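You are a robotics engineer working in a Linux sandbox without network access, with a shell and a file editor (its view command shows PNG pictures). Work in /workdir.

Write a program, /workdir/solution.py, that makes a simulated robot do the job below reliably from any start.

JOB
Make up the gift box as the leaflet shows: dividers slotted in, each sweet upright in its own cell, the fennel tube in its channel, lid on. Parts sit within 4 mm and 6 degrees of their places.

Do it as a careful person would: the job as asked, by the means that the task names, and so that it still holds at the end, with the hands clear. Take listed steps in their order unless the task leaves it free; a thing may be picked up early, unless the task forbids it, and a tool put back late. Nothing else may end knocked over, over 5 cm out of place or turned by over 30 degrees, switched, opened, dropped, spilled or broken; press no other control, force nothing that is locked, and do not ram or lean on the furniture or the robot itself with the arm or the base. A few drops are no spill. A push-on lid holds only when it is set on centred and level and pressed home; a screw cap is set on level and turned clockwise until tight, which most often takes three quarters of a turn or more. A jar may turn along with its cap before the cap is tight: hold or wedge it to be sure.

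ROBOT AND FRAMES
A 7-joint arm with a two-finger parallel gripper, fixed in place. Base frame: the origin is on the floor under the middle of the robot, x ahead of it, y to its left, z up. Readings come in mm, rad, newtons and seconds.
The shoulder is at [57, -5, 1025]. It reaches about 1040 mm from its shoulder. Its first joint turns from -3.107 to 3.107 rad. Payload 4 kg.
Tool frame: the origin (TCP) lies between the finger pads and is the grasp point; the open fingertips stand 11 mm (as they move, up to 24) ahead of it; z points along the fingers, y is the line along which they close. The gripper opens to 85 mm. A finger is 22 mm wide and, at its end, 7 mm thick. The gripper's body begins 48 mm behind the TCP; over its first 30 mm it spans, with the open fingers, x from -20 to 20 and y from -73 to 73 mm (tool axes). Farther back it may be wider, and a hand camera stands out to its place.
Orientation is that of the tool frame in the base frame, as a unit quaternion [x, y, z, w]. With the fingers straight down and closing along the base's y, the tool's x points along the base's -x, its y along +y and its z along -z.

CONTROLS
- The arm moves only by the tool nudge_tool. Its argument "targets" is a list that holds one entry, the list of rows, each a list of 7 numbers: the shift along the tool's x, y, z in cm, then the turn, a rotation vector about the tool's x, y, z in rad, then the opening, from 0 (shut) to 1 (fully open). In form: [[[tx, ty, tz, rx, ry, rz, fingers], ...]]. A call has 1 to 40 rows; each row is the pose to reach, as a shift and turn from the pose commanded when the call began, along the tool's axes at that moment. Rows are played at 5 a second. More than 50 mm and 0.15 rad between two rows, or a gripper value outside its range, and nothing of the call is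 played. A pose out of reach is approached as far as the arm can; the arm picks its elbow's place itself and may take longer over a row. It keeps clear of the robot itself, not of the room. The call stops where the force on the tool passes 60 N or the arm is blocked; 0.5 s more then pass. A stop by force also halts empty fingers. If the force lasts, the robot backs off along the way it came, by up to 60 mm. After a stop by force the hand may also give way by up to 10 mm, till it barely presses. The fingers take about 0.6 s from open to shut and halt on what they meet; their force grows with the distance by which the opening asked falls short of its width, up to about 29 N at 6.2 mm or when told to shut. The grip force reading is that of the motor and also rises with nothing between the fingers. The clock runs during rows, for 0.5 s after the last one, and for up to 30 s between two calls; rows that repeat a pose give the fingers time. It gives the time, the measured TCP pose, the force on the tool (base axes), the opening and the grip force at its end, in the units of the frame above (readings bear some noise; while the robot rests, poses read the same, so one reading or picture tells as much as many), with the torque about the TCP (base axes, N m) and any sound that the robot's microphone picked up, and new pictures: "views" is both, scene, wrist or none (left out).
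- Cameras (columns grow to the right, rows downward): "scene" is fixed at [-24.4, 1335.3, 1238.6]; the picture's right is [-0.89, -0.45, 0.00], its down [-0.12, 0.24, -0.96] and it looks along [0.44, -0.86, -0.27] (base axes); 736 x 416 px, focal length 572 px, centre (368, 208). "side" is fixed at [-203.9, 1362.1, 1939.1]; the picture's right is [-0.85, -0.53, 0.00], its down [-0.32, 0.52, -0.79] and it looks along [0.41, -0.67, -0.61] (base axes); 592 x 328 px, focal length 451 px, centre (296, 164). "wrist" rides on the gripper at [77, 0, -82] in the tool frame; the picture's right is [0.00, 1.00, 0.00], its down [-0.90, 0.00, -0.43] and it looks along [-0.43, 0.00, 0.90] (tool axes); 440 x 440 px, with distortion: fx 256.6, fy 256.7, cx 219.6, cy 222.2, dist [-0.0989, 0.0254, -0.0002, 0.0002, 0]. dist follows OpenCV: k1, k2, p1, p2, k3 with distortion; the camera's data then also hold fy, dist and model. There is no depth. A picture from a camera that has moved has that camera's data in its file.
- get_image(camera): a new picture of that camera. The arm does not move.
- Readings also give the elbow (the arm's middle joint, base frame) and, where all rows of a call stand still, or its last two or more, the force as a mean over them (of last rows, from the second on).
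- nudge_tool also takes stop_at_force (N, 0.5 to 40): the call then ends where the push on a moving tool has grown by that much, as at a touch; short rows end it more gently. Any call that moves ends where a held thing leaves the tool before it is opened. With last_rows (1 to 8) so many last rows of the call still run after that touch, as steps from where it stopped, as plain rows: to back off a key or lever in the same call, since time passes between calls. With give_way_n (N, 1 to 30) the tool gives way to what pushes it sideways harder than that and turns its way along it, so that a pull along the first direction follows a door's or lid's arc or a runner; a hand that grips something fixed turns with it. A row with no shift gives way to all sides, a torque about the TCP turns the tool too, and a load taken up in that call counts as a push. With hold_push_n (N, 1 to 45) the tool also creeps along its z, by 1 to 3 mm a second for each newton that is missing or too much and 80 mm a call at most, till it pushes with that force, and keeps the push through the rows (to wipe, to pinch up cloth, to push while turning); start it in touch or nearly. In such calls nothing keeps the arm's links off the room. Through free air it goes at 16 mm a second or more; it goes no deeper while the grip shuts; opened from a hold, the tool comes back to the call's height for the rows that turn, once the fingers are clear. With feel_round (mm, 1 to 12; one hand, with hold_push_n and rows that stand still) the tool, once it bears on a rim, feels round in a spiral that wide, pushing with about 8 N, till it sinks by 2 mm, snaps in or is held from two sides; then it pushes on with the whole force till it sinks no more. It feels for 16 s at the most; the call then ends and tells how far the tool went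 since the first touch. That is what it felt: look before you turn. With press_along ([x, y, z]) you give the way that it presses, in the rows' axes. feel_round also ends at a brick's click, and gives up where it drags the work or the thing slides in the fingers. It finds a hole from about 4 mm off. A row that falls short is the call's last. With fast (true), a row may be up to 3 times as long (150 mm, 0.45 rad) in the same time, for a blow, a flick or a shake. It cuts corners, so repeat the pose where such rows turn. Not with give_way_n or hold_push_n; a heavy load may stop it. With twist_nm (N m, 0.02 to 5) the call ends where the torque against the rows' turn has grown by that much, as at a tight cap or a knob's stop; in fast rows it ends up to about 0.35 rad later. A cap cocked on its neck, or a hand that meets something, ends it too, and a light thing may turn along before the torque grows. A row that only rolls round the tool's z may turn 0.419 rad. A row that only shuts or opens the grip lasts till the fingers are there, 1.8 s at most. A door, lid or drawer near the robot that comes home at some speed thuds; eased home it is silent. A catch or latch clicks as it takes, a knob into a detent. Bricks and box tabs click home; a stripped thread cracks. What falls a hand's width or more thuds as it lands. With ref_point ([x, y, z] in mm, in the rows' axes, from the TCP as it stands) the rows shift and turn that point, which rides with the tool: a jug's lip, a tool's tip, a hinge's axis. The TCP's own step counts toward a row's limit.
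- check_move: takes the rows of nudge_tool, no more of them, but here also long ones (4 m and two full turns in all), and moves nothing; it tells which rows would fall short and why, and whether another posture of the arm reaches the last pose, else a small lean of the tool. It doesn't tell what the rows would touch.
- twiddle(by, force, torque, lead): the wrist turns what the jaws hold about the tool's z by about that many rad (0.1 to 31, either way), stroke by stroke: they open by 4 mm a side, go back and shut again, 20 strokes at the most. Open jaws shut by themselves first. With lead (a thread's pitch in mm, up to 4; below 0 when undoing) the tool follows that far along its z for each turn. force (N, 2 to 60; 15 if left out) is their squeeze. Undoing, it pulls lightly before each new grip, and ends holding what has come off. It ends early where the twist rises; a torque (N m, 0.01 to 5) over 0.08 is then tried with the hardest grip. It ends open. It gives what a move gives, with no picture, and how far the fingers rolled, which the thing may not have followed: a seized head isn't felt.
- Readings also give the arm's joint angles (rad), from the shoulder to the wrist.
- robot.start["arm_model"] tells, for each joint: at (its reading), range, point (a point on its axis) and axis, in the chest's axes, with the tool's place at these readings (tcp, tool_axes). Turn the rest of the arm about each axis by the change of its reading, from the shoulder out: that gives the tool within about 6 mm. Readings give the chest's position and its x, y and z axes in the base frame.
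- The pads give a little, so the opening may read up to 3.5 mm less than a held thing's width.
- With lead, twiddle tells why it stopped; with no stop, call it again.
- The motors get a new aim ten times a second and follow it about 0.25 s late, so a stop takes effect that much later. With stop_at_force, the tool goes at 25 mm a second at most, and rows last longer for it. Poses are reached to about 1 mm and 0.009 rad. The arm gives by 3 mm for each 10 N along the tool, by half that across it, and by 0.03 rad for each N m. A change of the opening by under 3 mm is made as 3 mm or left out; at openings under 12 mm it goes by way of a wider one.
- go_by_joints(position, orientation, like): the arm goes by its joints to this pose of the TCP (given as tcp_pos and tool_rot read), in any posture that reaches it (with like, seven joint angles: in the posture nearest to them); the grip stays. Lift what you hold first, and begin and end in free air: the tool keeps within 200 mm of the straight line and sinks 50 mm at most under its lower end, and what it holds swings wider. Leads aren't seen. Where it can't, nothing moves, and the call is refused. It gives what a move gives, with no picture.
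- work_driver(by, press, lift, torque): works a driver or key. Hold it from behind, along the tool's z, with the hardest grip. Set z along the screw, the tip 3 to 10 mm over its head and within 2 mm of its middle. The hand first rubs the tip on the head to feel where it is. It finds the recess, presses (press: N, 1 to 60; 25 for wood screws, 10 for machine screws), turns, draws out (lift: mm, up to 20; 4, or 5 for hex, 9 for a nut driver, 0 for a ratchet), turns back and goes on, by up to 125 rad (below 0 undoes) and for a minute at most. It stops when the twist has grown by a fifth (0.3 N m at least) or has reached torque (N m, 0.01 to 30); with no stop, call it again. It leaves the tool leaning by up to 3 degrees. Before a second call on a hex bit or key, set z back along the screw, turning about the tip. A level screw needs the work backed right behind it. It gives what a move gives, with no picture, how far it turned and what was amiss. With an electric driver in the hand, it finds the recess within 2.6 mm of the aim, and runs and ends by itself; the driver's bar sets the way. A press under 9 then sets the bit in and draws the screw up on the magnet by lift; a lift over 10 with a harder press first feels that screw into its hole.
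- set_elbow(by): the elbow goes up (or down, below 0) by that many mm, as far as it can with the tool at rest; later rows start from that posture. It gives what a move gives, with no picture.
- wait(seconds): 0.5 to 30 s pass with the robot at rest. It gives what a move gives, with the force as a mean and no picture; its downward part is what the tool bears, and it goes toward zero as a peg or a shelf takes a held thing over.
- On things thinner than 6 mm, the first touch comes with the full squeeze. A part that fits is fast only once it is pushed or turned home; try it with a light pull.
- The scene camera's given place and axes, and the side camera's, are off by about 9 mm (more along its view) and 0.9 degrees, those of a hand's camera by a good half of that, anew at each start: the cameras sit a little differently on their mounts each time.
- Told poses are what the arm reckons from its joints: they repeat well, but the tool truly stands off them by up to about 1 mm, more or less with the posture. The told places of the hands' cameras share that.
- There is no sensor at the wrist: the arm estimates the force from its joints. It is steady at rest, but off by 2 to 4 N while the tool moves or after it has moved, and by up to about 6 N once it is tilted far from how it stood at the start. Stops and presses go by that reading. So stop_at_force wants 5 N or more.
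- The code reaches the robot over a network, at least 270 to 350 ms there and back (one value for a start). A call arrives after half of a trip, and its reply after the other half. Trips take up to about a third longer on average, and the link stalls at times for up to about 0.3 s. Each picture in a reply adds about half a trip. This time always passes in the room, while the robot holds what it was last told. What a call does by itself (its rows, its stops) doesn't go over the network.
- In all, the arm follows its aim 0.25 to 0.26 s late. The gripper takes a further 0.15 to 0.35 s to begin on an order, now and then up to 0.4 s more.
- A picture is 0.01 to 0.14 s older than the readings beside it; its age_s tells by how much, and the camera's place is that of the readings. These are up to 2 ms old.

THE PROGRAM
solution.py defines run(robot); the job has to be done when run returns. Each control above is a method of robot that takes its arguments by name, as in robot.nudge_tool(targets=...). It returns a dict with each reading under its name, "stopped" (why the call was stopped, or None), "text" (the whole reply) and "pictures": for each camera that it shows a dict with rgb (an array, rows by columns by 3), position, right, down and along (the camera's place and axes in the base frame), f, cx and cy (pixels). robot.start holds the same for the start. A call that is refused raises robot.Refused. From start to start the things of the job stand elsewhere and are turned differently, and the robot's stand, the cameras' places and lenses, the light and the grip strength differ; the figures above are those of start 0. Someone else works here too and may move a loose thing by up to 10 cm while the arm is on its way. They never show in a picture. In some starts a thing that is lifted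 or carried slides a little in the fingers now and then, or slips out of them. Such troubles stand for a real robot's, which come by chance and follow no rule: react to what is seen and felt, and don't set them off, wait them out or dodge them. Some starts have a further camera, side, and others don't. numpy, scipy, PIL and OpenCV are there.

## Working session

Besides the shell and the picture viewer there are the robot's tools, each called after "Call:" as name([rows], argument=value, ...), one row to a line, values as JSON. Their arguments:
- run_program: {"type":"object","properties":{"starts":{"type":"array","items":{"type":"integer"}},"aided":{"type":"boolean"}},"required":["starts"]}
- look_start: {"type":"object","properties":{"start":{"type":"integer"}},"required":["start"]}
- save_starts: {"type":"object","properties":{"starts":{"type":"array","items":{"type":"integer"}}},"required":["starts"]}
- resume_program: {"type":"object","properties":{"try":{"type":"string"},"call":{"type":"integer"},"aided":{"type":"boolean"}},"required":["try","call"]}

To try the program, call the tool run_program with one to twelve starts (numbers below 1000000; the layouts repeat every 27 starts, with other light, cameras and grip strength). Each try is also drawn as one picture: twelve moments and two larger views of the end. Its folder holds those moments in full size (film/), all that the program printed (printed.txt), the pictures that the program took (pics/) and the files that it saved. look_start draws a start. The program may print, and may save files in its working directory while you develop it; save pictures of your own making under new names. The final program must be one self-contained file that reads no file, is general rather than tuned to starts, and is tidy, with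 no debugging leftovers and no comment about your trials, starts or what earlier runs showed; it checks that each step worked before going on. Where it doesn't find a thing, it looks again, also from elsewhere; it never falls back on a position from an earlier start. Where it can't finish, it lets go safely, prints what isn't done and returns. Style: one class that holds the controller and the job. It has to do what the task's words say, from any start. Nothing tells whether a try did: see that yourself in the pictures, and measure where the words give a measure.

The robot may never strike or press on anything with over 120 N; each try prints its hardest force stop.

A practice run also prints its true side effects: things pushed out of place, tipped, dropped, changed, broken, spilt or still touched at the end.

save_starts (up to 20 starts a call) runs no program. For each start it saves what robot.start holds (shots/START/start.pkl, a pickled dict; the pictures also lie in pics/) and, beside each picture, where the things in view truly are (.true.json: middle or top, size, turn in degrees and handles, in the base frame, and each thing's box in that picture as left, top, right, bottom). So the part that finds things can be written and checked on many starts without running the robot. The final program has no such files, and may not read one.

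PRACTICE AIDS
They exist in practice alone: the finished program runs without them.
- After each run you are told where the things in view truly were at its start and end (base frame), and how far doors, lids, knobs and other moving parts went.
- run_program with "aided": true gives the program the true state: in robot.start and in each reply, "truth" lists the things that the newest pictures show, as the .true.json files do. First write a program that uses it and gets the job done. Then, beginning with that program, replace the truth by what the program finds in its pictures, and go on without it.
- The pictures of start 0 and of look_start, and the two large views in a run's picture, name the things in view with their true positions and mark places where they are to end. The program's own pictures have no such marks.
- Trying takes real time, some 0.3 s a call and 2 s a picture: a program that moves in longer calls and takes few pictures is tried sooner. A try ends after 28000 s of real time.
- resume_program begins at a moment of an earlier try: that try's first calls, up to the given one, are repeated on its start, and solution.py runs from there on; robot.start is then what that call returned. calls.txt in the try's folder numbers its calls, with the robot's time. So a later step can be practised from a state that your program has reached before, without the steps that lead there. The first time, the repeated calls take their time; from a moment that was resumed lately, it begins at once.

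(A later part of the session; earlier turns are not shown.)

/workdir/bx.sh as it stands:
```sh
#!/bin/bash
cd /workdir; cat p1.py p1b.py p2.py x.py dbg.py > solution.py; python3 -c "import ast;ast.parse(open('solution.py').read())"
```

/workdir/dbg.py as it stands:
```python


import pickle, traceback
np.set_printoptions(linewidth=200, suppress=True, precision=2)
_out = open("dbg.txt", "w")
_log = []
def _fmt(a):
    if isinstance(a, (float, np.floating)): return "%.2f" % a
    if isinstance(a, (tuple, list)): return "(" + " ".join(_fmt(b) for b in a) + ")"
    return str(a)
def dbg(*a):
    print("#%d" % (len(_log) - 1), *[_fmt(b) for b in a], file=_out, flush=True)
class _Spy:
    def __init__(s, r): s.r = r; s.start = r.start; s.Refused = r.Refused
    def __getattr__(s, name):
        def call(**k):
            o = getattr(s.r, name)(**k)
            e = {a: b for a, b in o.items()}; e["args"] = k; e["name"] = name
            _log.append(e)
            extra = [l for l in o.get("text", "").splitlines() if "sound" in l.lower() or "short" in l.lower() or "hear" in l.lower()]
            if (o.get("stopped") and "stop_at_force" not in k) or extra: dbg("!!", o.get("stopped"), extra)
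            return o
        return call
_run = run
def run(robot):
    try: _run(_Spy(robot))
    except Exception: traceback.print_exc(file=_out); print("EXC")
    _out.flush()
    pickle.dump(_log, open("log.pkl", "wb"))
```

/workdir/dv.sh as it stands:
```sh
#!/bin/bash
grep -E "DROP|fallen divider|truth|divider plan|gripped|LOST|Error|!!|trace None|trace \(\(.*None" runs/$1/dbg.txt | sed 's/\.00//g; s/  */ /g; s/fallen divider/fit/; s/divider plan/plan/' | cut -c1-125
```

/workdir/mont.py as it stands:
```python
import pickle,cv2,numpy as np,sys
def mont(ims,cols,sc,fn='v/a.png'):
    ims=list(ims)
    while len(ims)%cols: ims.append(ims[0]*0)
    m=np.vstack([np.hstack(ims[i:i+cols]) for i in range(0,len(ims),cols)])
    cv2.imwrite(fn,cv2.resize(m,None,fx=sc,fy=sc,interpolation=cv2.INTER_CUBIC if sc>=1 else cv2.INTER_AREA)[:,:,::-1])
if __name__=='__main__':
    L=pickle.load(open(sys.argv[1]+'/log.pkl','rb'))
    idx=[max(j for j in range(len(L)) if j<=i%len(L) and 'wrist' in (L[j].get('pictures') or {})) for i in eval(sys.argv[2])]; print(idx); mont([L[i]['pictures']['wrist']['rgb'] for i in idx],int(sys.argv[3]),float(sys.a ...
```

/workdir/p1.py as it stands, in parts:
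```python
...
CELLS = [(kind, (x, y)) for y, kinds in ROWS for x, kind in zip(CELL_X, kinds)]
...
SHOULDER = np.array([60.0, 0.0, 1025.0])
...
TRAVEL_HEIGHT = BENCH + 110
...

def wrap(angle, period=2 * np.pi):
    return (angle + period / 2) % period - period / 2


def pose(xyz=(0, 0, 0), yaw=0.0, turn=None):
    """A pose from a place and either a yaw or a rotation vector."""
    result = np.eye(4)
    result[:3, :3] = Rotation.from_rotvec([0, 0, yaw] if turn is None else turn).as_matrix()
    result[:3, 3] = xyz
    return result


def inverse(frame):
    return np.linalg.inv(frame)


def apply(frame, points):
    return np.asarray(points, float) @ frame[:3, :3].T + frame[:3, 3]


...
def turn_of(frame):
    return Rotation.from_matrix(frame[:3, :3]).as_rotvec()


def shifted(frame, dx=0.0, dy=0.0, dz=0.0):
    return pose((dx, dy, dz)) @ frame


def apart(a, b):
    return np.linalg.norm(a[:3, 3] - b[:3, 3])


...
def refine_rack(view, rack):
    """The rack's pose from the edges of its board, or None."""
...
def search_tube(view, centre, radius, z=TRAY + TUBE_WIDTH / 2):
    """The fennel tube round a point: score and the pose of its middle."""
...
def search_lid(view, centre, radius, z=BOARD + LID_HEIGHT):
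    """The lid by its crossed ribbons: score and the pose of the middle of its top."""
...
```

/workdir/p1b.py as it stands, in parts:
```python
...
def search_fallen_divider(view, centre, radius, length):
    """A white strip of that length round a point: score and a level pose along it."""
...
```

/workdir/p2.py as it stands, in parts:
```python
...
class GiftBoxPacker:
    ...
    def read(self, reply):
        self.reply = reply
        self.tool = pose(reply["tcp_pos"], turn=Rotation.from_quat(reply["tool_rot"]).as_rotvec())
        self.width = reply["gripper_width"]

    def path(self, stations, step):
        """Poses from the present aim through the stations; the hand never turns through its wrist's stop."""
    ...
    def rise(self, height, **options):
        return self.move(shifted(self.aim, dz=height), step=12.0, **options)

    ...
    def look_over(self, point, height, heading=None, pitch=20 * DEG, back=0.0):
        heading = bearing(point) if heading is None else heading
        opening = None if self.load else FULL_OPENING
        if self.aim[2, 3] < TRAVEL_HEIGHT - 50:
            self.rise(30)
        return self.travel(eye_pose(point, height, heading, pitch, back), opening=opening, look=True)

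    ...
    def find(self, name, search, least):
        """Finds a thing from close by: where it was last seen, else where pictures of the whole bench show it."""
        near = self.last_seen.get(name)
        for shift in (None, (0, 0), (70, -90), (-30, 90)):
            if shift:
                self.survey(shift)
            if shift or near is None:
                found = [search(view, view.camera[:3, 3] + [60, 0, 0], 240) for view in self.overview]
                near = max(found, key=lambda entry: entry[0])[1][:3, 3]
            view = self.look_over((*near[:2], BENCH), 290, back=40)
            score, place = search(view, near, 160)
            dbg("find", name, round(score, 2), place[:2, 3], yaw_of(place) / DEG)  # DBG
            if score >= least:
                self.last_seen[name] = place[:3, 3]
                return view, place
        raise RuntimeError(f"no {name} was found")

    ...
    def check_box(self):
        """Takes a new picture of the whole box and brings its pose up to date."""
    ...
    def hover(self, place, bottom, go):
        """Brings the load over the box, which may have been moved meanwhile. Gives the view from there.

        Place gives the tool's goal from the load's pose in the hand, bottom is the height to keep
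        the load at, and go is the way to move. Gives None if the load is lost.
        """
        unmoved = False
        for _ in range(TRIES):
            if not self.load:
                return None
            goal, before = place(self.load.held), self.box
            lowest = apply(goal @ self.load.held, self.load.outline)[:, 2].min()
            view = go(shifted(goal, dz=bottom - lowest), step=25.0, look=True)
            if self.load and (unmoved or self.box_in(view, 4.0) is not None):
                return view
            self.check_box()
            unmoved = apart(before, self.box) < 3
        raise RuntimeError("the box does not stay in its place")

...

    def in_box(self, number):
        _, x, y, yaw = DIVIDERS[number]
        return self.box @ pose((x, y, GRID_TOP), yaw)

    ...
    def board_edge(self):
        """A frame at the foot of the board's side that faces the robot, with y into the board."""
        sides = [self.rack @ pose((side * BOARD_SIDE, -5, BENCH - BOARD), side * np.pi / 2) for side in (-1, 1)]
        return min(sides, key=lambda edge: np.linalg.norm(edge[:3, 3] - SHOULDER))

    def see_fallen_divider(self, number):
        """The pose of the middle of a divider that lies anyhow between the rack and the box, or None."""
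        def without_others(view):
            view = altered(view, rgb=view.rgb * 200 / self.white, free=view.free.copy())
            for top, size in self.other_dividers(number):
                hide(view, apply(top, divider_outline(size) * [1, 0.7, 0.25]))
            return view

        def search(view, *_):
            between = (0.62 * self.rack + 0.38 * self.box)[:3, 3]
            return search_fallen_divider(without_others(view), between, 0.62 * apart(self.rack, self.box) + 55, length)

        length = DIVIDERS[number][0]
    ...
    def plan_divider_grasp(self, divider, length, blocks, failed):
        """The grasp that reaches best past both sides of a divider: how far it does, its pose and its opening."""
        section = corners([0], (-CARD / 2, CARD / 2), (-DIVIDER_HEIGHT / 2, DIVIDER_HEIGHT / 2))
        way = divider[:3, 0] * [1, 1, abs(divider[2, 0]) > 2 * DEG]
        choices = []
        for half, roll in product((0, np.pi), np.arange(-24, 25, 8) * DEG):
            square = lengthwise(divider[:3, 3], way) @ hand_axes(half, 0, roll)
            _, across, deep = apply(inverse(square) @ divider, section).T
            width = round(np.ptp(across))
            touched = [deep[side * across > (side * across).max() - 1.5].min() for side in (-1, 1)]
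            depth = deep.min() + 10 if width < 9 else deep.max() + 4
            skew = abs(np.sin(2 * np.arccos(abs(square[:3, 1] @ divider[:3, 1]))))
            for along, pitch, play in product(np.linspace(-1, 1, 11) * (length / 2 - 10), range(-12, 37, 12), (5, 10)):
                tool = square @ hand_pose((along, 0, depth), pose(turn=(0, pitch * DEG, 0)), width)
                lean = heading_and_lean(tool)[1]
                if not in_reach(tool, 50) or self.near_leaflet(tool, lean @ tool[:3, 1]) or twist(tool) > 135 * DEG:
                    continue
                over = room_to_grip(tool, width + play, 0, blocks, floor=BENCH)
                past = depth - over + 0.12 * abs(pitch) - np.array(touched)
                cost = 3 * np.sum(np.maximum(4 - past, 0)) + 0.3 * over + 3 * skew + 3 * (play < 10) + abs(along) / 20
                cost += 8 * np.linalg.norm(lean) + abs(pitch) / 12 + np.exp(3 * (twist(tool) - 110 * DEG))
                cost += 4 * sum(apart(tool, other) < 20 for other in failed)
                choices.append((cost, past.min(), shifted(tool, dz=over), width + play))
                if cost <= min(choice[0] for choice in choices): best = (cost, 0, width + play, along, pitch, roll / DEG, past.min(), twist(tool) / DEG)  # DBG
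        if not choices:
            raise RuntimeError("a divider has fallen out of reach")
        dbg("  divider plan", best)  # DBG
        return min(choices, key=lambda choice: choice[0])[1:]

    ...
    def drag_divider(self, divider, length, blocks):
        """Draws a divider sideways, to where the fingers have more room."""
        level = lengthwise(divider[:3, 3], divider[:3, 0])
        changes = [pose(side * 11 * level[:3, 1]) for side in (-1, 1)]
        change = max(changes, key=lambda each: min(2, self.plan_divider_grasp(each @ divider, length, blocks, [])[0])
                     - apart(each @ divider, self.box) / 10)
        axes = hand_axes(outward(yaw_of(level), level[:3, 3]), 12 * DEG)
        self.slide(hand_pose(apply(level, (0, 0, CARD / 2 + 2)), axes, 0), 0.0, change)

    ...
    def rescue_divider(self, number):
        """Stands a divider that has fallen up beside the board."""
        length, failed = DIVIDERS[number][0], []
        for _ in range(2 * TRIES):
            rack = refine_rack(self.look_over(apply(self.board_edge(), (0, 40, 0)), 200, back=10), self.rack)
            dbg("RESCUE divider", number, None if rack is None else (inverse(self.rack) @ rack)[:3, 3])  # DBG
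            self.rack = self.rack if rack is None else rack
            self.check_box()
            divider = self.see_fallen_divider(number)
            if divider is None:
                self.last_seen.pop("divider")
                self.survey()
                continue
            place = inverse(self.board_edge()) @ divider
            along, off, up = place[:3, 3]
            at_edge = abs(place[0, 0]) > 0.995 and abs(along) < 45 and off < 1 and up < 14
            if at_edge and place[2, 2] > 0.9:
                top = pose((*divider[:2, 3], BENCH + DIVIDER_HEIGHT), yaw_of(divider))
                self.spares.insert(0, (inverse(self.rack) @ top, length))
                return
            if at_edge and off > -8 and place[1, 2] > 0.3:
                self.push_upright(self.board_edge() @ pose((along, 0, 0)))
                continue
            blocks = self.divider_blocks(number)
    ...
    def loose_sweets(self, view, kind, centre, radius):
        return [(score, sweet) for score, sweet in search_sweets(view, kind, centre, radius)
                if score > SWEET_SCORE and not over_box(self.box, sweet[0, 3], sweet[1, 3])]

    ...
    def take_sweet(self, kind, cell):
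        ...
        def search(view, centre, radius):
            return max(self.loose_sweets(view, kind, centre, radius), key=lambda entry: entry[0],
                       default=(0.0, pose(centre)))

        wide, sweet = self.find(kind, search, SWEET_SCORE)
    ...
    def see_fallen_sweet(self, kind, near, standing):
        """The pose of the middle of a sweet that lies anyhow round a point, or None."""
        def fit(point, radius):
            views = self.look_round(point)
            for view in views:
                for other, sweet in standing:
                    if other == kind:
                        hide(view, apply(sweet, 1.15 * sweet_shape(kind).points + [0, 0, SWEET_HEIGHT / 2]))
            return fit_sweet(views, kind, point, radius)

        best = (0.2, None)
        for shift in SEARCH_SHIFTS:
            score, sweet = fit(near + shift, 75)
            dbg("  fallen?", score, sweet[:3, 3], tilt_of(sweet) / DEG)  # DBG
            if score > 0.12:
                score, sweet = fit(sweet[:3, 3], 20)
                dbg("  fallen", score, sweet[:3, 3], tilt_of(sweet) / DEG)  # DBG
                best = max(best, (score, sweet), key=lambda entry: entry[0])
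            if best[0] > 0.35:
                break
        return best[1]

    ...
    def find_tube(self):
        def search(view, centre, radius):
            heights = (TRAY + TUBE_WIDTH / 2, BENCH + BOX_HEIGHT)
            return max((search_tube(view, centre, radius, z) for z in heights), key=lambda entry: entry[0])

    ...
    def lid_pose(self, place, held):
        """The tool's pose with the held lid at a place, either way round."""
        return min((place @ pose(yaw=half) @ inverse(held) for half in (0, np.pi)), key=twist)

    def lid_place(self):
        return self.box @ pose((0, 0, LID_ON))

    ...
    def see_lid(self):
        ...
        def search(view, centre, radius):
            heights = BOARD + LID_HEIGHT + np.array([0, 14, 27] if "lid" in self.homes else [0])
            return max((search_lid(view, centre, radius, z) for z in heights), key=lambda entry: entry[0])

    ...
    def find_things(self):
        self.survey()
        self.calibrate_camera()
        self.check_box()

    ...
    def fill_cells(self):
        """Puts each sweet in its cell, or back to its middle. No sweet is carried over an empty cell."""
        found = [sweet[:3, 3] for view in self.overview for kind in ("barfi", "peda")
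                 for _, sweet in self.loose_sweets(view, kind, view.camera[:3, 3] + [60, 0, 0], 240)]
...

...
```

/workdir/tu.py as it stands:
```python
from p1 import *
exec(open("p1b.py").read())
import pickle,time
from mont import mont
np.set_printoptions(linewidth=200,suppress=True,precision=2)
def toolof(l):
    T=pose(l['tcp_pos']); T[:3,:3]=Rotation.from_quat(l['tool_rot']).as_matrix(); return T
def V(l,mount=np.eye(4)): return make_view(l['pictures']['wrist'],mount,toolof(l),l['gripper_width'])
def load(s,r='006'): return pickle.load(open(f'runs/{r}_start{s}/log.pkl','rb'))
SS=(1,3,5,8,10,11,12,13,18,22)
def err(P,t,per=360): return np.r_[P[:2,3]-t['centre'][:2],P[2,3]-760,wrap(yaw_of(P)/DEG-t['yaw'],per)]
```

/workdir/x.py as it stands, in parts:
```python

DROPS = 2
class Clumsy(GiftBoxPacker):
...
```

```bash
cd /workdir && for s in 12 19 7; do python3 dv.py 033_start$s | sed 's/ ypr / /;s/ plan [^ ]* / p /' | cut -c1-130 | head -32; done; python3 ev.py 033 | cut -c1-70
```

```text
033_start12
 T+
#18 DROP 0 17
   #25 fit 0.18 [687 115 790] 93 -10 -0 err [-1  1  0] t10 p 13 0 0 0 9.98 w2.30 S+
#47 DROP 0 -2
   #54 fit 0.59 [691 350 773] 176 -0 -119 err [ 0  1 -2] t123 p 24 -64 12 -24 -19. T+
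   #75 fit 1.01 [690 350 774] 176 0 -115 err [-1  0 -1] t123 p 29 -64 0 0 2.14 L10 w4.30
   #88 fit 0.21 [691 349 778] 176 -0 180 err [-1  0  0] t180 p 13 -32 0 0 7.66 w2.30
   #103 fit 1.26 [554 311 760] 86 1 86 err [-1  0 -1] t90 p 30 0 0 0 -0.1 w20
   #118 fit 1.17 [585 308 764] 87 0 65 err [ 0  0 -3] t56 PUSH
   #129 fit 0.21 [590 308 769] 87 0 -0 err [ 1  0 -1] t12 T+
#136 DROP 1 2
   #143 fit 0.19 [690 333 778] 7 1 0 err [-1  0  0] t0 p 13 -16 0 0 10 w2.30 S+
#165 DROP 1 6
   #172 fit 1.10 [682 338 781] 33 8 -94 err [ 0  0 -2] t100 p 30 16 12 0 8.43 w20
   #187 fit 1.18 [586 309 765] 87 0 66 err [ 0  0 -1] t59 p 30 81 0 0 1.59 w2.30 L7 S+ L7 T+
#227 DROP 2 0
   #234 fit 0.21 [691 307 779] 177 -0 -0 err [-1  0  1] t0 p 13 0 0 0 9.99 w2.30 S+
#256 DROP 2 9
   #263 fit 0.91 [677 216 761] 7 0 90 err [0 0 0] t90 SLIDE
   #273 fit 1.01 [675 234 760] 2 0 93 err [-1  0 -1] t90 SLIDE
   #292 fit 0.96 [676 227 761] 3 0 91 err [-1  0  0] t90 p 25 -58 12 0 0.29 L30 w0 LOST
   #304 fit 1.08 [676 227 761] 3 0 84 err [-1  0  0] t90 SLIDE
   #325 fit 1.13 [676 233 761] 3 0 88 err [0 0 0] t90 SLIDE
   #345 fit 1.19 [675 237 760] -0 -0 92 err [-1  0 -1] t90 SLIDE
   #364 fit 1.05 [675 229 761] -1 1 94 err [-1  0  0] t90 SLIDE
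   #385 fit 1.15 [676 235 760] -1 1 89 err [ 0  0 -1] t90 SLIDE T+ L16 L16 L16 L17 L17
   #429 fit 1.14 [675 228 761] 0 -0 86 err [-1  0  0] t90 SLIDE
   #449 fit 1.23 [676 235 761] 0 -0 89 err [0 0 0] t90 SLIDE
   #470 fit 1.09 [676 228 761] 0 -0 88 err [-1  0  0] t90 SLIDE
   #490 fit 1.25 [676 235 761] 0 -0 90 err [-1  0  0] t90 SLIDE
   #510 fit 1.11 [676 227 761] 1 -0 87 err [-1  0  0] t90 p 25 -58 12 0 0.67 w20
033_start19
 T+
#18 DROP 0 3
   #25 fit 1.22 [575 337 774] 166 4 86 err [ 0  0 -1] t90 p 30 0 0 0 5.53 w19.90
   #40 fit 1.15 [467 265 766] 90 -0 60 err [ 0  0 -1] t54 PUSH S+
#58 DROP 0 14
   #65 fit 0.19 [610 123 797] 111 -15 -0 err [0 0 0] t15 p 13 0 -12 0 11.4 w2.40 S+ L7 T+
#102 DROP 1 9
   #109 fit 1.00 [612 234 791] 132 3 88 err [ 1 -1 -1] t93 p 30 0 0 0 3.28 w19.90
   #124 fit 1.15 [473 264 764] 91 -0 66 err [ 1  1 -3] t55 PUSH S+
#142 DROP 1 1
   #149 fit 0.22 [581 295 786] 177 -0 -0 err [0 0 0] t0 p 13 0 0 0 10 w2.40 S+ T+
#186 DROP 2 1
   #193 fit 0.23 [583 269 784] 10 -4 -0 err [0 0 1] t4 p 13 0 0 0 10 w2.40 S+
#215 DROP 2 6
   #222 fit 1.13 [582 266 783] 35 6 -92 err [ 1  0 -2] t101 p 30 23 0 0 7 w19.90
   #237 fit 1.20 [481 261 765] 92 0 63 err [ 1  0 -2] t54 PUSH S+ L7 T+
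#270 DROP 3 3
   #277 fit 1.10 [583 256 778] 25 3 -108 err [ 1  0 -2] t119 p 30 0 0 0 6.79 w2.40
   #294 fit 1.31 [460 258 760] 93 -0 87 err [ 0  0 -1] t90 p 30 0 0 0 0.60 w19.90
   #309 fit 1.22 [486 259 765] 93 -0 65 err [ 1  0 -1] t57 PUSH S+
#327 DROP 3 11
   #334 fit 0.22 [627 134 794] 21 0 -0 err [0 0 0] t0 p 13 0 12 0 11.4 w2.40 S+ L7 T+
#371 DROP 4 11 L13
   #381 fit 0.23 [634 116 785] 12 -8 -0 err [1 0 1] t9 p 13 0 12 0 11.4 w2.40 S+
#403 DROP 4 -2
   #410 fit 0.23 [599 220 778] 4 0 0 err [1 0 0] t0 p 13 -34 0 0 7.33 w2.40 S+ L7
033_start7
 T+
#18 DROP 0 3
   #25 fit 1.12 [671 422 778] 165 5 -86 err [ 0 -1 -2] t72 p 30 -16 12 0 6.78 w19.50
   #40 fit 1.20 [566 361 765] 90 -0 73 err [ 1 -2 -1] t57 p 30 -81 0 0 3.08 w2.30 S+
#65 DROP 0 8
   #72 fit 0.33 [876 216 768] 96 -0 -127 err [ 197 -135  -30] t0 p 25 -32 0 -24 -0.0 L24 w0 LOST
   #84 fit 0.11 [875 216 779] 92 -17 -180 err [ 196 -135  -19] t0 p 21 16 0 -24 5.22 L20 w0 LOST
   #96 fit 0.11 [876 214 777] 92 -15 -179 err [ 197 -137  -21] t0 p 21 48 12 -24 6.69 T+ L14
   #107 fit 0.94 [687 359 788] 140 0 85 err [ 1 -1 -1] t90 p 30 -81 0 0 6.99 w0 LOST
   #120 fit 0.96 [683 354 789] 135 1 86 err [ 0 -1  0] t90 p 30 -48 12 0 3.88 w20.30
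   #135 fit 1.18 [565 362 764] 90 -0 70 err [ 1 -1 -2] t61 p 30 -81 0 0 1.52 w2.30
   #152 fit 0.20 [673 394 778] -0 0 0 err [ 1 -1  0] t0 p 13 -32 0 0 6.83 w2.30 L6
   #167 fit 1.13 [564 365 768] 90 0 84 err [ 0 -1  2] t61 p 30 -81 0 0 6.99 w4.70 S+
   #201 fit -0.08 [737 303 820] 90 0 -180
   #210 fit 0.11 [876 214 778] 93 -17 -180 p 21 16 0 -24 5.19 L21 w0 LOST
   #222 fit 0.11 [879 215 777] 92 -14 -180 p 21 48 12 -24 6.68 L19 w0 LOST
   #234 fit 0.35 [884 218 768] 95 -1 58 p 25 81 0 24 0.42 T+ L22 L22 L22 L22 L22 raise RuntimeError("several tries failed") Runtim
12 lid 384.3 z26 t0 y-89 185.6 248.7 312.2 136.5(-4) 200.4(-4) 264.3(-
19 lid 385.2 z26 t0 y70 168.7 214.9 269.2 171.2(-3) 230.0(-3) 291.9(-3
7 DIV 269.3 z10 t0 DIV 267.0 z10 t0 DIV 181.2 z18 t0 DIV 157.1 z18 t0 
```

```bash
cd /workdir && python3 - <<'EOF'
s=open('p2.py').read()
s=s.replace('''            between = (0.62 * self.rack + 0.38 * self.box)[:3, 3]
            return search_fallen_divider(without_others(view), between, 0.62 * apart(self.rack, self.box) + 55, length)
''','''            spots = [*np.linspace(apply(self.rack, (0, 45, 0)), self.box[:3, 3], 4), self.board_edge()[:3, 3]]
            return best_of(search_fallen_divider(without_others(view), spot, 75, length) for spot in spots)
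''')
s=s.replace("abs(along) < 45 and off < 1 and up < 14","abs(along) < 45 and off < 3 and up < 14")
s=s.replace("changes = [pose(side * 11 * level[:3, 1]) for side in (-1, 1)]","changes = [pose(level[:3, :2] @ shift) for shift in ((0, -11), (0, 11), (-70, 0), (70, 0))]")
s=s.replace('''        change = max(changes, key=lambda each: min(2, self.plan_divider_grasp(each @ divider, length, blocks, [])[0])
                     - apart(each @ divider, self.box) / 10)
''','''        change = max(changes, key=lambda each: min(2, self.plan_divider_grasp(each @ divider, length, blocks, [])[0])
                     - (apart(each @ divider, self.box) + apart(each @ divider, divider)) / 60)
''')
s=s.replace('"""Draws a divider sideways, to where','"""Draws a divider to where')
s=s.replace("near = max(found, key=lambda entry: entry[0])[1][:3, 3]","near = best_of(found)[1][:3, 3]")
s=s.replace("return max((search_tube(view, centre, radius, z) for z in heights), key=lambda entry: entry[0])","return best_of(search_tube(view, centre, radius, z) for z in heights)")
s=s.replace("return max((search_lid(view, centre, radius, z) for z in heights), key=lambda entry: entry[0])","return best_of(search_lid(view, centre, radius, z) for z in heights)")
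s=s.replace('''            return max(self.loose_sweets(view, kind, centre, radius), key=lambda entry: entry[0],
                       default=(0.0, pose(centre)))
''','''            return best_of([(0.0, pose(centre)), *self.loose_sweets(view, kind, centre, radius)])
''')
s=s.replace("best = max(best, (score, sweet), key=lambda entry: entry[0])","best = best_of([best, (score, sweet)])")
open('p2.py','w').write(s)
s=open('p1.py').read()
s=s.replace('''def wrap(angle, period''','''def best_of(entries):
    """The entry that begins with the highest score."""
    return max(entries, key=lambda entry: entry[0])


def cheapest(entries):
    """The entry that begins with the lowest cost."""
    return min(entries, key=lambda entry: entry[0])


def wrap(angle, period''')
open('p1.py','w').write(s)
s=open('p2.py').read()
s=s.replace("min(choices, key=lambda choice: choice[0])","cheapest(choices)")
open('p2.py','w').write(s)
EOF
sed -i 's/^DROPS = 2/DROPS = 1/' x.py; ./bx.sh
```

```text
(no output)
```

Call:
run_program(starts=[7,3,16], aided=true)

```text
start 7: the program ran to its end; ended at 1017 s after 332 calls; force stops 0; side effects: none; picture: runs/034_start7/film.png
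truly, at the start (base frame, mm): open gift box middle [715.0, 145.0, 777.0], turned 124.0 degrees; long divider middle [670.0, 420.0, 778.0], turned 0.0 degrees; long divider middle [670.0, 395.0, 778.0], turned 0.0 degrees; short divider middle [670.0, 370.0, 778.0], turned 0.0 degrees; short divider middle [670.0, 345.0, 778.0], turned 0.0 degrees; short divider middle [670.0, 320.0, 778.0], turned 0.0 degrees; gift box lid middle [681.0, 572.0, 786.0], turned -31.0 degrees; orange laddu middle [601.0, -68.0, 778.0], turned -88.0 degrees; orange laddu middle [604.0, -131.0, 778.0], turned -88.0 degrees; orange laddu middle [606.0, -195.0, 778.0], turned -88.0 degrees; pistachio barfi middle [653.0, -65.0, 778.0], turned -88.0 degrees; pistachio barfi middle [655.0, -129.0, 778.0], turned -88.0 degrees; pistachio barfi middle [658.0, -193.0, 778.0], turned -88.0 degrees; brown peda middle [705.0, -63.0, 778.0], turned -88.0 degrees; brown peda middle [707.0, -127.0, 778.0], turned -88.0 degrees; brown peda middle [710.0, -191.0, 778.0], turned -88.0 degrees
truly, at the end (base frame, mm): open gift box middle [715.0, 145.0, 777.0], turned 124.0 degrees; long divider middle [705.0, 138.0, 774.0], turned -56.0 degrees; long divider middle [743.0, 164.0, 774.0], turned 124.0 degrees; short divider middle [750.0, 113.0, 774.0], turned 34.0 degrees; short divider middle [698.0, 189.0, 774.0], turned 34.0 degrees; short divider middle [725.0, 151.0, 774.0], turned 34.0 degrees; gift box lid middle [685.0, 571.0, 786.0], turned -30.0 degrees; orange laddu middle [601.0, -68.0, 778.0], turned -88.0 degrees; orange laddu middle [604.0, -131.0, 778.0], turned -88.0 degrees; orange laddu middle [606.0, -195.0, 778.0], turned -88.0 degrees; pistachio barfi middle [653.0, -65.0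, 778.0], turned -88.0 degrees; pistachio barfi middle [655.0, -129.0, 778.0], turned -88.0 degrees; pistachio barfi middle [658.0, -193.0, 778.0], turned -88.0 degrees; brown peda middle [705.0, -63.0, 778.0], turned -88.0 degrees; brown peda middle [707.0, -127.0, 778.0], turned -88.0 degrees; brown peda middle [710.0, -191.0, 778.0], turned -88.0 degrees

start 3: the program ran to its end; ended at 2698 s after 837 calls; force stops 0; side effects: none; picture: runs/034_start3/film.png
truly, at the start (base frame, mm): open gift box middle [707.0, 164.0, 777.0], turned 84.0 degrees; long divider middle [663.0, 422.0, 778.0], turned 0.0 degrees; long divider middle [663.0, 397.0, 778.0], turned 0.0 degrees; short divider middle [663.0, 372.0, 778.0], turned 0.0 degrees; short divider middle [663.0, 347.0, 778.0], turned 0.0 degrees; short divider middle [663.0, 322.0, 778.0], turned 0.0 degrees; gift box lid middle [709.0, 563.0, 786.0], turned -76.0 degrees; orange laddu middle [600.0, -55.0, 778.0], turned -94.0 degrees; orange laddu middle [596.0, -119.0, 778.0], turned -94.0 degrees; orange laddu middle [592.0, -183.0, 778.0], turned -94.0 degrees; pistachio barfi middle [652.0, -59.0, 778.0], turned -94.0 degrees; pistachio barfi middle [648.0, -122.0, 778.0], turned -94.0 degrees; pistachio barfi middle [643.0, -186.0, 778.0], turned -94.0 degrees; brown peda middle [704.0, -62.0, 778.0], turned -94.0 degrees; brown peda middle [700.0, -126.0, 778.0], turned -94.0 degrees; brown peda middle [695.0, -190.0, 778.0], turned -94.0 degrees
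truly, at the end (base frame, mm): open gift box middle [707.0, 164.0, 777.0], turned 84.0 degrees; long divider middle [696.0, 165.0, 774.0], turned 84.0 degrees; long divider middle [742.0, 160.0, 774.0], turned 84.0 degrees; short divider middle [723.0, 208.0, 774.0], turned -6.0 degrees; short divider middle [714.0, 117.0, 774.0], turned -6.0 degrees; short divider middle [719.0, 163.0, 774.0], turned -6.0 degrees; gift box lid middle [717.0, 565.0, 786.0], turned -73.0 degrees; orange laddu middle [600.0, -55.0, 778.0], turned -94.0 degrees; orange laddu middle [596.0, -119.0, 778.0], turned -94.0 degrees; orange laddu middle [592.0, -183.0, 778.0], turned -94.0 degrees; pistachio barfi middle [652.0, -59.0, 778.0], turned -94.0 degrees; pistachio barfi middle [648.0, -122.0, 778.0], turned -94.0 degrees; pistachio barfi middle [643.0, -186.0, 778.0], turned -94.0 degrees; brown peda middle [704.0, -62.0, 778.0], turned -94.0 degrees; brown peda middle [700.0, -126.0, 778.0], turned -94.0 degrees; brown peda middle [695.0, -190.0, 778.0], turned -94.0 degrees

start 16: the program ran to its end; ended at 1243 s after 396 calls; force stops 0; side effects: none; picture: runs/034_start16/film.png
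truly, at the start (base frame, mm): open gift box middle [618.0, 135.0, 777.0], turned 3.0 degrees; long divider middle [600.0, 363.0, 778.0], turned 0.0 degrees; long divider middle [600.0, 338.0, 778.0], turned 0.0 degrees; short divider middle [600.0, 313.0, 778.0], turned 0.0 degrees; short divider middle [600.0, 288.0, 778.0], turned 0.0 degrees; short divider middle [600.0, 263.0, 778.0], turned 0.0 degrees; gift box lid middle [599.0, 486.0, 786.0], turned -90.0 degrees; orange laddu middle [499.0, -96.0, 778.0], turned -90.0 degrees; orange laddu middle [499.0, -160.0, 778.0], turned -90.0 degrees; orange laddu middle [499.0, -224.0, 778.0], turned -90.0 degrees; pistachio barfi middle [551.0, -96.0, 778.0], turned -90.0 degrees; pistachio barfi middle [551.0, -160.0, 778.0], turned -90.0 degrees; pistachio barfi middle [551.0, -224.0, 778.0], turned -90.0 degrees; brown peda middle [603.0, -97.0, 778.0], turned -90.0 degrees; brown peda middle [603.0, -161.0, 778.0], turned -90.0 degrees; brown peda middle [603.0, -225.0, 778.0], turned -90.0 degrees
truly, at the end (base frame, mm): open gift box middle [619.0, 135.0, 777.0], turned 3.0 degrees; long divider middle [618.0, 147.0, 774.0], turned 3.0 degrees; long divider middle [621.0, 101.0, 774.0], turned 3.0 degrees; short divider middle [619.0, 124.0, 774.0], turned 93.0 degrees; short divider middle [574.0, 121.0, 774.0], turned 93.0 degrees; short divider middle [666.0, 127.0, 774.0], turned -87.0 degrees; gift box lid middle [604.0, 484.0, 786.0], turned -88.0 degrees; orange laddu middle [499.0, -96.0, 778.0], turned -90.0 degrees; orange laddu middle [499.0, -160.0, 778.0], turned -90.0 degrees; orange laddu middle [499.0, -224.0, 778.0], turned -90.0 degrees; pistachio barfi middle [551.0, -96.0, 778.0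], turned -90.0 degrees; pistachio barfi middle [551.0, -160.0, 778.0], turned -90.0 degrees; pistachio barfi middle [551.0, -224.0, 778.0], turned -90.0 degrees; brown peda middle [603.0, -97.0, 778.0], turned -90.0 degrees; brown peda middle [603.0, -161.0, 778.0], turned -90.0 degrees; brown peda middle [603.0, -225.0, 778.0], turned -90.0 degrees
```

```bash
cd /workdir && for s in 7 3 16; do python3 dv.py 034_start$s | sed 's/ ypr / /;s/ plan [^ ]* / p /' | cut -c1-130 | head -24; done; python3 ev.py 034 | cut -c1-70
```

```text
034_start7
 T+
#18 DROP 0 4
   #25 fit 1.04 [666 411 783] 152 8 -87 err [ 1 -1 -1] t75 p 30 -64 0 0 4.61 w0
   #43 fit 1.05 [670 416 782] 153 8 -89 err [ 1 -1 -2] t76 p 30 -64 0 0 4.10 w0 LOST
   #56 fit 1.08 [674 422 782] 151 7 -87 err [ 0 -2 -1] t77 p 30 -16 0 8 6.81 w19.50
   #71 fit 1.19 [569 362 765] 90 0 67 err [ 1 -2 -2] t57 p 30 -81 0 0 1.74 w2.30 S+ T+
#111 DROP 1 6
   #118 fit 1.26 [650 452 772] 148 2 85 err [ 1 -1 -1] t88 p 30 16 0 8 2.21 w19.90
   #133 fit 1.21 [568 364 765] 90 0 69 err [ 1 -1 -1] t59 p 30 -81 0 0 1.67 w2.30 S+ T+
#172 DROP 2 13
   #179 fit 1.15 [731 187 791] 35 -7 94 err [2 0 0] t90 p 30 11 12 0 8.43 w19.90
   #194 fit 1.22 [570 360 765] 90 -0 67 err [ 1 -1 -2] t54 PUSH S+ T+
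#227 DROP 3 15
   #234 fit 0.06 [680 317 780] 1 -2 -0 err [-52 178  -4] t0 p 13 0 0 0 1.24 w2.30 S+ T-
   #272 fit 0.21 [737 131 784] 38 -0 0 err [ 0 -2  0] t0 p 13 0 12 0 11.4 w2.30 S+
#294 DROP 4 11
   #301 fit 0.22 [696 199 797] 35 -6 0 err [1 0 0] t7 p 13 0 12 0 11.4 w2.30 S+ L7
034_start3
 T+
#18 DROP 0 15
   #25 fit 0.20 [692 209 794] 75 -12 -0 err [1 1 0] t13 p 13 0 0 0 9.98 w2.50 LOST
   #36 fit 0.20 [692 208 794] 75 -12 -0 err [1 0 0] t13 p 13 32 0 0 9.99 w2.50 LOST
   #47 fit 0.20 [694 210 794] 75 -13 -0 err [1 0 0] t13 p 13 -32 0 0 9.99 plan 1.90 13 0 0 0 9.99 SLIDE
   #56 fit 0.20 [694 210 794] 75 -13 -1 err [1 0 0] t13 p 13 0 0 0 9.97 w2.50 S+ L7 T+
#93 DROP 1 -3
   #100 fit 0.19 [664 398 779] -1 -0 0 err [1 1 1] t0 p 13 -32 0 0 8.34 w2.50 S+ T+
#136 DROP 2 11
   #143 fit 1.17 [697 282 761] 172 -0 92 err [1 1 0] t90 p 25 -58 24 -16 -15. plan 68.9 25 0 12 8 -7.2 SLIDE
   #164 fit 1.23 [698 289 761] 172 0 89 err [1 1 0] t90 p 25 0 12 0 -7.3 plan 67.0 25 58 12 16 -7.0 SLIDE
   #184 fit 1.27 [697 283 761] 173 1 88 err [1 0 0] t90 p 25 -58 24 -16 -16. plan 70.1 25 58 12 8 -6.4 SLIDE
   #204 fit 1.25 [698 291 762] 173 -1 89 err [1 1 1] t90 p 25 34 12 0 -6.2 plan 64.5 30 58 12 16 -7.2 SLIDE
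   #225 fit 1.21 [743 284 762] 173 1 91 err [1 1 1] t90 p 25 46 24 -8 -2.5 plan 28.9 30 46 24 0 0.77 SLIDE
   #246 fit 1.16 [744 291 761] 174 0 88 err [1 1 0] t90 p 30 46 24 0 -0.7 w19.90 LOST
   #257 fit 1.21 [752 293 761] 176 1 92 err [0 0 0] t90 p 30 58 24 0 0.05 w19.90
   #272 fit 1.22 [560 371 765] 90 -0 66 err [ 2  1 -2] t57 p 30 0 0 -16 -2.1 plan 42.2 30 0 0 0 -6.0 SLIDE T+
   #302 fit 1.24 [543 351 763] 106 4 83 err [ 1  1 -1] t77 p 30 -58 24 -8 4.07 w20.30
   #317 fit 1.22 [559 369 765] 90 -1 71 err [ 1  0 -1] t58 p 30 0 0 -16 -1.2 plan 41.2 30 0 0 0 -5.1 SLIDE
   #334 fit 1.24 [546 356 764] 101 3 79 err [ 1  0 -1] t77 p 30 -58 24 -8 4.05 w20.30
   #349 fit 1.24 [559 368 765] 90 -1 71 err [ 2  0 -1] t60 p 30 0 0 -16 -2.3 plan 47.2 30 0 0 0 -6.2 SLIDE
   #368 fit 1.27 [553 359 760] 88 -1 88 err [ 1  1 -1] t90 p 30 -58 36 0 -2.0 plan 49.1 30 -58 36 0 -2.0 SLIDE
   #386 fit 1.27 [552 302 761] 88 -1 87 err [1 0 0] t90 p 30 -11 0 0 0.61 w19.90
034_start16
 T+
#18 DROP 0 3
   #25 fit 0.18 [609 363 797] 18 0 180 err [ 8  2 -1] t1 p 13 0 0 0 9.99 w2.30
   #40 fit 1.25 [468 298 761] 90 -0 -92 err [2 0 0] t90 p 30 0 0 0 1.01 w20 LOST
   #54 fit 1.16 [484 280 769] 175 9 -92 err [2 0 0] t91 p 30 -16 -12 0 7.23 w20
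   #69 fit 1.23 [495 305 765] 90 -0 72 err [ 1 -1 -1] t61 PUSH S+ L8 T+
#102 DROP 1 10
   #109 fit 1.01 [606 254 791] 22 2 -92 err [ 4  0 -1] t95 p 30 -32 24 0 4.11 w20
   #124 fit 1.21 [496 307 765] 90 0 71 err [ 2 -1 -1] t58 p 30 81 0 0 2.09 w2.30 S+ L10 T+
#163 DROP 2 1
   #170 fit 1.14 [606 302 777] 5 -1 91 err [2 0 0] t90 p 29 23 0 -24 -8.8 T+ L6
   #192 fit 1.31 [606 300 777] 2 -0 90 err [2 0 0] t90 p 30 0 0 0 7 w20
   #207 fit 1.19 [502 304 765] 91 -0 66 err [ 2  0 -2] t55 PUSH S+
#225 DROP 3 10
   #232 fit 1.14 [625 195 793] 65 -8 94 err [ 1 -2  0] t94 p 30 -11 12 8 8.43 w20
   #247 fit 1.23 [505 305 766] 91 1 68 err [ 2  0 -1] t56 p 30 0 0 -16 -1.1 plan 37.7 30 0 0 0 -5.0 SLIDE
   #263 fit 1.26 [503 305 765] 92 0 73 err [ 1  0 -1] t60 p 30 0 0 -16 -1.7 plan 45.9 30 0 0 0 -5.6 SLIDE
   #280 fit 1.26 [489 294 766] 107 0 73 err [ 1 -1  1] t65 p 30 34 0 0 3.24 w2.30 LOST
   #295 fit 0.22 [490 294 770] 106 1 -0 err [ 1 -1  0] t0 p 13 0 0 0 10 w2.30 S+ LOST S+ LOST S+ L7 T+
#358 DROP 4 14
   #365 fit 0.22 [662 138 795] 87 1 0 err [ 1 -2  1] t0 p 13 0 0 0 10 w2.30 S+
16 lid 349.3 z26 t0 y89 228.1 280.3 336.6 226.1(-3) 279.3(-3) 336.2(-3
3 lid 401.1 z26 t4 y23 167.2 228.7 291.3 204.6(2) 267.7(2) 331.9(2) 16
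7 lid 427.1 z26 t0 y26 183.9 232.9 288.7 177.4(-32) 239.4(-32) 302.1(-
```

```bash
cd /workdir && for s in 7 3 16; do grep RESCUE runs/034_start$s/dbg.txt | sed 's/RESCUE divider//;s/  */ /g;s/ 0\. \]/]/' | tr '\n' ' ' | cut -c1-900; echo; done; grep -n -A3 "^#2[89] \|^#30 \|^#31 " runs/034_start3/dbg.txt | cut -c1-140 | head -12; python3 mont.py runs/034_start3 "[266,272]" 2 1.3
```

```text
#20 0 [ 0.32 -0.74] #38 0 [2.32 2.16] #51 0 [-0.05 -0.31] #66 0 [4.11 0.22] #84 0 [-4.2 0.06] #113 1 [-0.13 -1.57] #128 1 [3.73 0.06] #145 1 [-3.68 0.16] #174 2 [ 0.4 -1.59] #189 2 [ 4.31 -0.] #200 2 [-0.54 0.28] #229 3 [ 1.92 -0.82] #244 3 [-0.16 -0.07] #267 4 [-0.04 -0.04] #282 4 [-0.15 -0.31] #296 4 [0.42 0.32] #311 4 [-0.36 -0.16] 

#20 0 [-0.08 0.22] #31 0 [-0.28 0.26] #42 0 [-0.19 -0.02] #51 0 [ 0.26 -0.03] #66 0 [-0.12 -0.05] #95 1 [ 0.13 -0.17] #110 1 [0.12 0.11] #138 2 [-0.2 0.29] #159 2 [-0.07 -0.15] #179 2 [-0.06 0.08] #199 2 [ 0.05 -0.06] #220 2 [ 0.14 -0.02] #241 2 [-0.1 0.04] #252 2 [-0.02 -0.27] #267 2 [4.1 0.04] #297 3 [-4.26 0.02] #312 3 [4.07 0.05] #329 3 [-3.89 -0.5] #344 3 [3.39 0.1] #363 3 [-1.9 -0.76] #381 3 [-0.23 0.01] #396 3 [ 4.72 -0.12] #407 3 [-0.18 0.09] #421 3 [1.97 0.83] #436 3 [ 4.32 -0.26] #453 3 [-4.42 -0.25] #468 3 [3.79 0.19] #484 3 [-2.3 -0.88] #499 3 [2.76 0.16] #515 3 [-1.13 -0.59] #527 3 [ 0.06 -0.18] #555 4 [0.1 0.73] #568 4 [-0.79 0.33] #583 4 [ 4.07 -0.17] #599 4 [-2.37 -0.5] #610 4 [0.09 0.27] #627 4 [-0.14 -0.] #641 4 [ 0.42 -0.22] #659 4 [-0.57 0.22] #676 4 [-0.41 0.27] #695 4 [ 0.32 -0.12] #713 4 [ 0.04 -0.06] #733 4 [-0.28 0.3] #749 4 [-0.66 0.17] #769 4 [-0.05 0.02] #791 

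#20 0 [ 0.09 -0.73] #35 0 [0.04 0.19] #49 0 [-0.02 -0.32] #64 0 [-0.19 0.42] #75 0 [-0.05 -0.46] #104 1 [ 0.18 -0.42] #119 1 [3.65 0.31] #136 1 [0.6 0.98] #165 2 [ 0.4 -0.44] #187 3 [-0.68 -0.7] #202 3 [ 4.55 -0.09] #213 3 [-1.2 0.57] #227 3 [ 0.28 -0.15] #242 3 [ 4.16 -0.11] #258 3 [-1.21 0.39] #275 3 [-0.45 -0.87] #290 3 [0.11 0.03] #305 3 [0.02 0.] #318 3 [ 0.07 -0.01] #331 3 [-0.2 0.06] #360 4 [-0.06 -1.25] #375 4 [0.09 0.09] 

18:#28   gripped 2.50 31.60
19:#29 !! stopped in row 5: the held thing left the tool; the commanded pose is now the measured one ()
20:#29 LOST divider [690.  204.5 860.6] 0.00 0.00
21:#31 RESCUE divider 0 [-0.28  0.26  0.  ]
22-#32   box ([707.75 164.24 760.  ] 83.58 111)
23-#33 find divider 1.08 [695.75 210.24] 76.00
24-#36   fallen divider 0.20 [692.02 208.11 793.71] [ 75.29 -12.24  -0.23] (0.61 0.12)
[257, 272]
```

View /workdir/v/a.png

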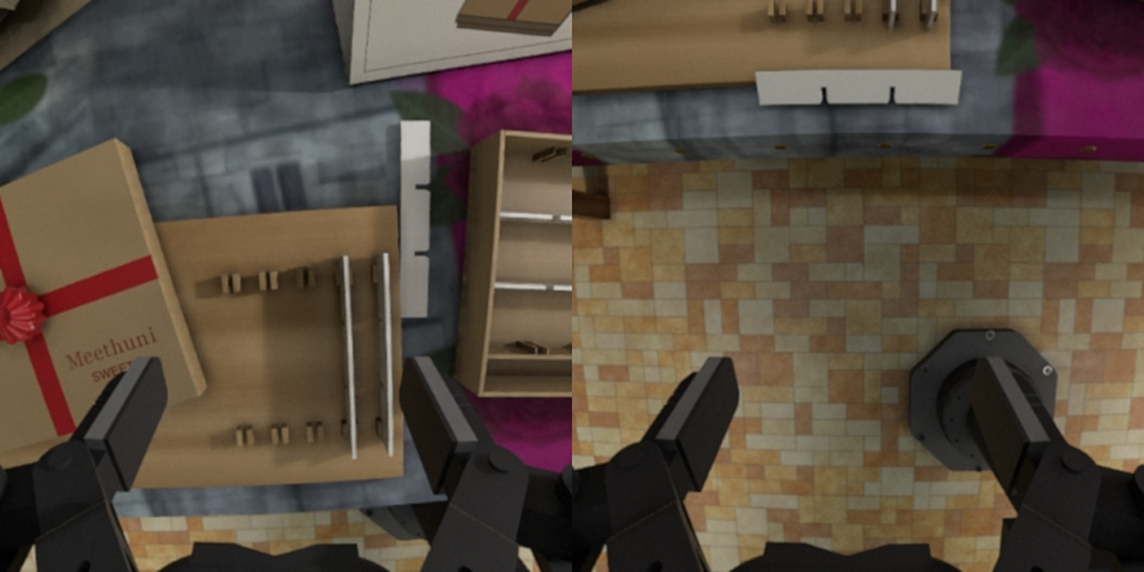

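```bash
cd /workdir && python3 - <<'EOF'
s=open('p2.py').read()
old=s[s.index("            rack = refine_rack(self.look_over(apply(self.board_edge(), (0, 40, 0)), 200, back=10), self.rack)"):s.index("            self.check_box()\n            divider = self.see_fallen_divider(number)")]
s=s.replace(old,'''            self.check_rack()
''')
s=s.replace('''    def in_box(self, number):''','''    def check_rack(self):
        """Brings the rack's pose up to date, unless a divider may cover the edge of its board."""
        edge = self.board_edge()
        if apart(edge, pose(self.last_seen.get("divider", SHOULDER))) > 60:
            rack = refine_rack(self.look_over(apply(edge, (0, 40, 0)), 200, back=10), self.rack)
            dbg("RESCUE divider", None if rack is None else (inverse(self.rack) @ rack)[:3, 3])  # DBG
            self.rack = self.rack if rack is None else rack

    def in_box(self, number):''')
open('p2.py','w').write(s)
EOF
cp x.py x_div.py; cat x_sweets.py | head -50; grep -n "tube\|lid" runs/029_start21/dbg.txt | cut -c1-110 | head -20
```

```text
def drop_at(p, goal, step=25.0):
    """Carries toward the goal and beyond, opening so that the load leaves about there."""
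    d = (goal - p.aim)[:3, 3]; d[2] = 0; d /= np.linalg.norm(d)
    start = pose(-3 * step * d) @ goal
    p.move(start, step=step)
    if not p.load: return
    poses = [pose(k * step * d) @ start for k in range(1, 5)]
    poses += poses[-1:] * 3
    rows = [[*(inverse(p.aim) @ e)[:3, 3] / 10, *turn_of(inverse(p.aim) @ e), (p.opening + (12 if k >= 1 else 0)) / 85] for k, e in enumerate(poses)]
    p.read(p.robot.nudge_tool(targets=[np.array(rows).tolist()], views="none"))
    p.load.last_at = (p.tool @ p.load.held)[:3, 3]
    p.aim = p.tool; p.load = None; p.opening += 12
    dbg("DROP", goal[:3, 3], p.tool[:3, 3], (p.reply["stopped"] or "")[:40])
    p.rise(25)

class Clumsy(GiftBoxPacker):
    dropped = set()
    def hover(self, place, bottom, go):
        if self.load and self.load.name in SWEET_SEEN_AT:
            goal = place(self.load.held); cell = apply(inverse(self.box), (goal @ self.load.held)[:3, 3])
            key = tuple(np.round(cell[:2] / 23).astype(int))
            if key not in self.dropped:
                self.dropped.add(key)
                rng = np.random.default_rng(int(abs(goal[0, 3]) * 10))
                goal = shifted(goal, dz=self.aim[2, 3] - goal[2, 3])
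                d = (self.aim - goal)[:3, 3]; d /= np.linalg.norm(d)
                inside = [k for k in range(0, 300, 2) if over_box(self.box, *((goal @ self.load.held)[:2, 3] + k * d[:2]))]
                drop_at(self, pose(d * rng.uniform(-30, max(inside) - 45)) @ goal)
                return None
        return super().hover(place, bottom, go)

def run(robot):
    p = Clumsy(robot)
    p.survey(); p.calibrate_camera(); p.check_box()
    dbg([p.divider_is_in(*d) for d in DIVIDERS])
    for kind, cell in p.cells_in_order() * 2:
        dbg("CELL", kind, cell)
        p.achieve(p.sweet_is_in, p.place_sweet, kind, cell)
172:#231   slide (-2.60 -1.20 -1.10 -1.00 -1.80 -1.90 -2.50 -0.60 -0.40 1.60)
187:#246 find fennel tube 0.86 [ 702.76 -198.32] 87.00
188:#247 tube [ 702.52 -196.81  771.75] 86.97 [0. 0. 0.]
195:#257   tube? [0.6  0.61 0.  ] 101.80
220:#258 find lid 0.81 [622.27 477.08] 93.00
221:#259 lid [623.33 477.86 786.35] [-0.08  0.28 92.99]
227:#270   lid? ([0.34 0.83 0.14] [-0.18 -0.17  0.26] 109)
```

```bash
cd /workdir && cat > x.py <<'EOF'

SEED = 1
def drop_on(p, stations, rng, step=25.0, share=None):
    poses = p.path(stations, step)
    k = int(round((rng.uniform(-0.1, 1.1) if share is None else share) * len(poses)))
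    poses = (poses + poses[-1:] * 12)[:k + 4] if k > 0 else [p.aim] * 3; poses += poses[-1:] * 3
    wide = min(85, p.width + 14)
    rows = [[*(inverse(p.aim) @ e)[:3, 3] / 10, *turn_of(inverse(p.aim) @ e), (wide if i >= k - 1 else p.opening) / 85] for i, e in enumerate(poses)]
    p.read(p.robot.nudge_tool(targets=[np.array(rows).tolist()], views="none"))
    p.last_seen[p.load.name] = p.load.last_at = (p.tool @ p.load.held)[:3, 3]
    dbg("DROP", p.load.name, k, p.load.last_at)
    p.aim = p.tool; p.load = None; p.opening = wide
    p.rise(25)

class Clumsy(GiftBoxPacker):
    tube = [0.55, 0.75, 0.9, 1.1]
    lid = [0.0, 0.45, 0.7, 0.9]
    def hover(self, place, bottom, go):
        if self.load and self.load.name == "fennel tube" and self.tube:
            goal = place(self.load.held)
            lowest = apply(goal @ self.load.held, self.load.outline)[:, 2].min()
            drop_on(self, [shifted(goal, dz=bottom - lowest)], None, share=self.tube.pop(0))
            return None
        return super().hover(place, bottom, go)
    def seat_lid(self):
        if self.lid:
            goal = shifted(self.lid_pose(self.lid_place(), self.load.held), dz=25)
            return drop_on(self, [shifted(e, dz=max(0, TRAVEL_HEIGHT - e[2, 3])) for e in (self.aim, goal)] + [goal], None, share=self.lid.pop(0))
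        super().seat_lid()
    def achieve(self, attempt, is_done, *which):
        for _ in range(9):
            attempt(*which)
            if is_done(*which): return
        raise RuntimeError("several tries failed")

def run(robot):
    p = Clumsy(robot)
    p.find_things()
    p.served = {cell for _, cell in CELLS}
    p.achieve(p.lay_tube, p.tube_is_in)
    p.fill_cells()
    p.achieve(p.close_lid, p.lid_is_on)
EOF
./bx.sh; sed -n 244,250p runs/029_start21/calls.txt | cut -c1-100
```

```text
244 594.9 s nudge_tool
245 596.5 s nudge_tool
246 600.9 s nudge_tool
247 609.2 s nudge_tool
248 612.4 s nudge_tool
249 616.5 s nudge_tool
250 619.3 s nudge_tool
```

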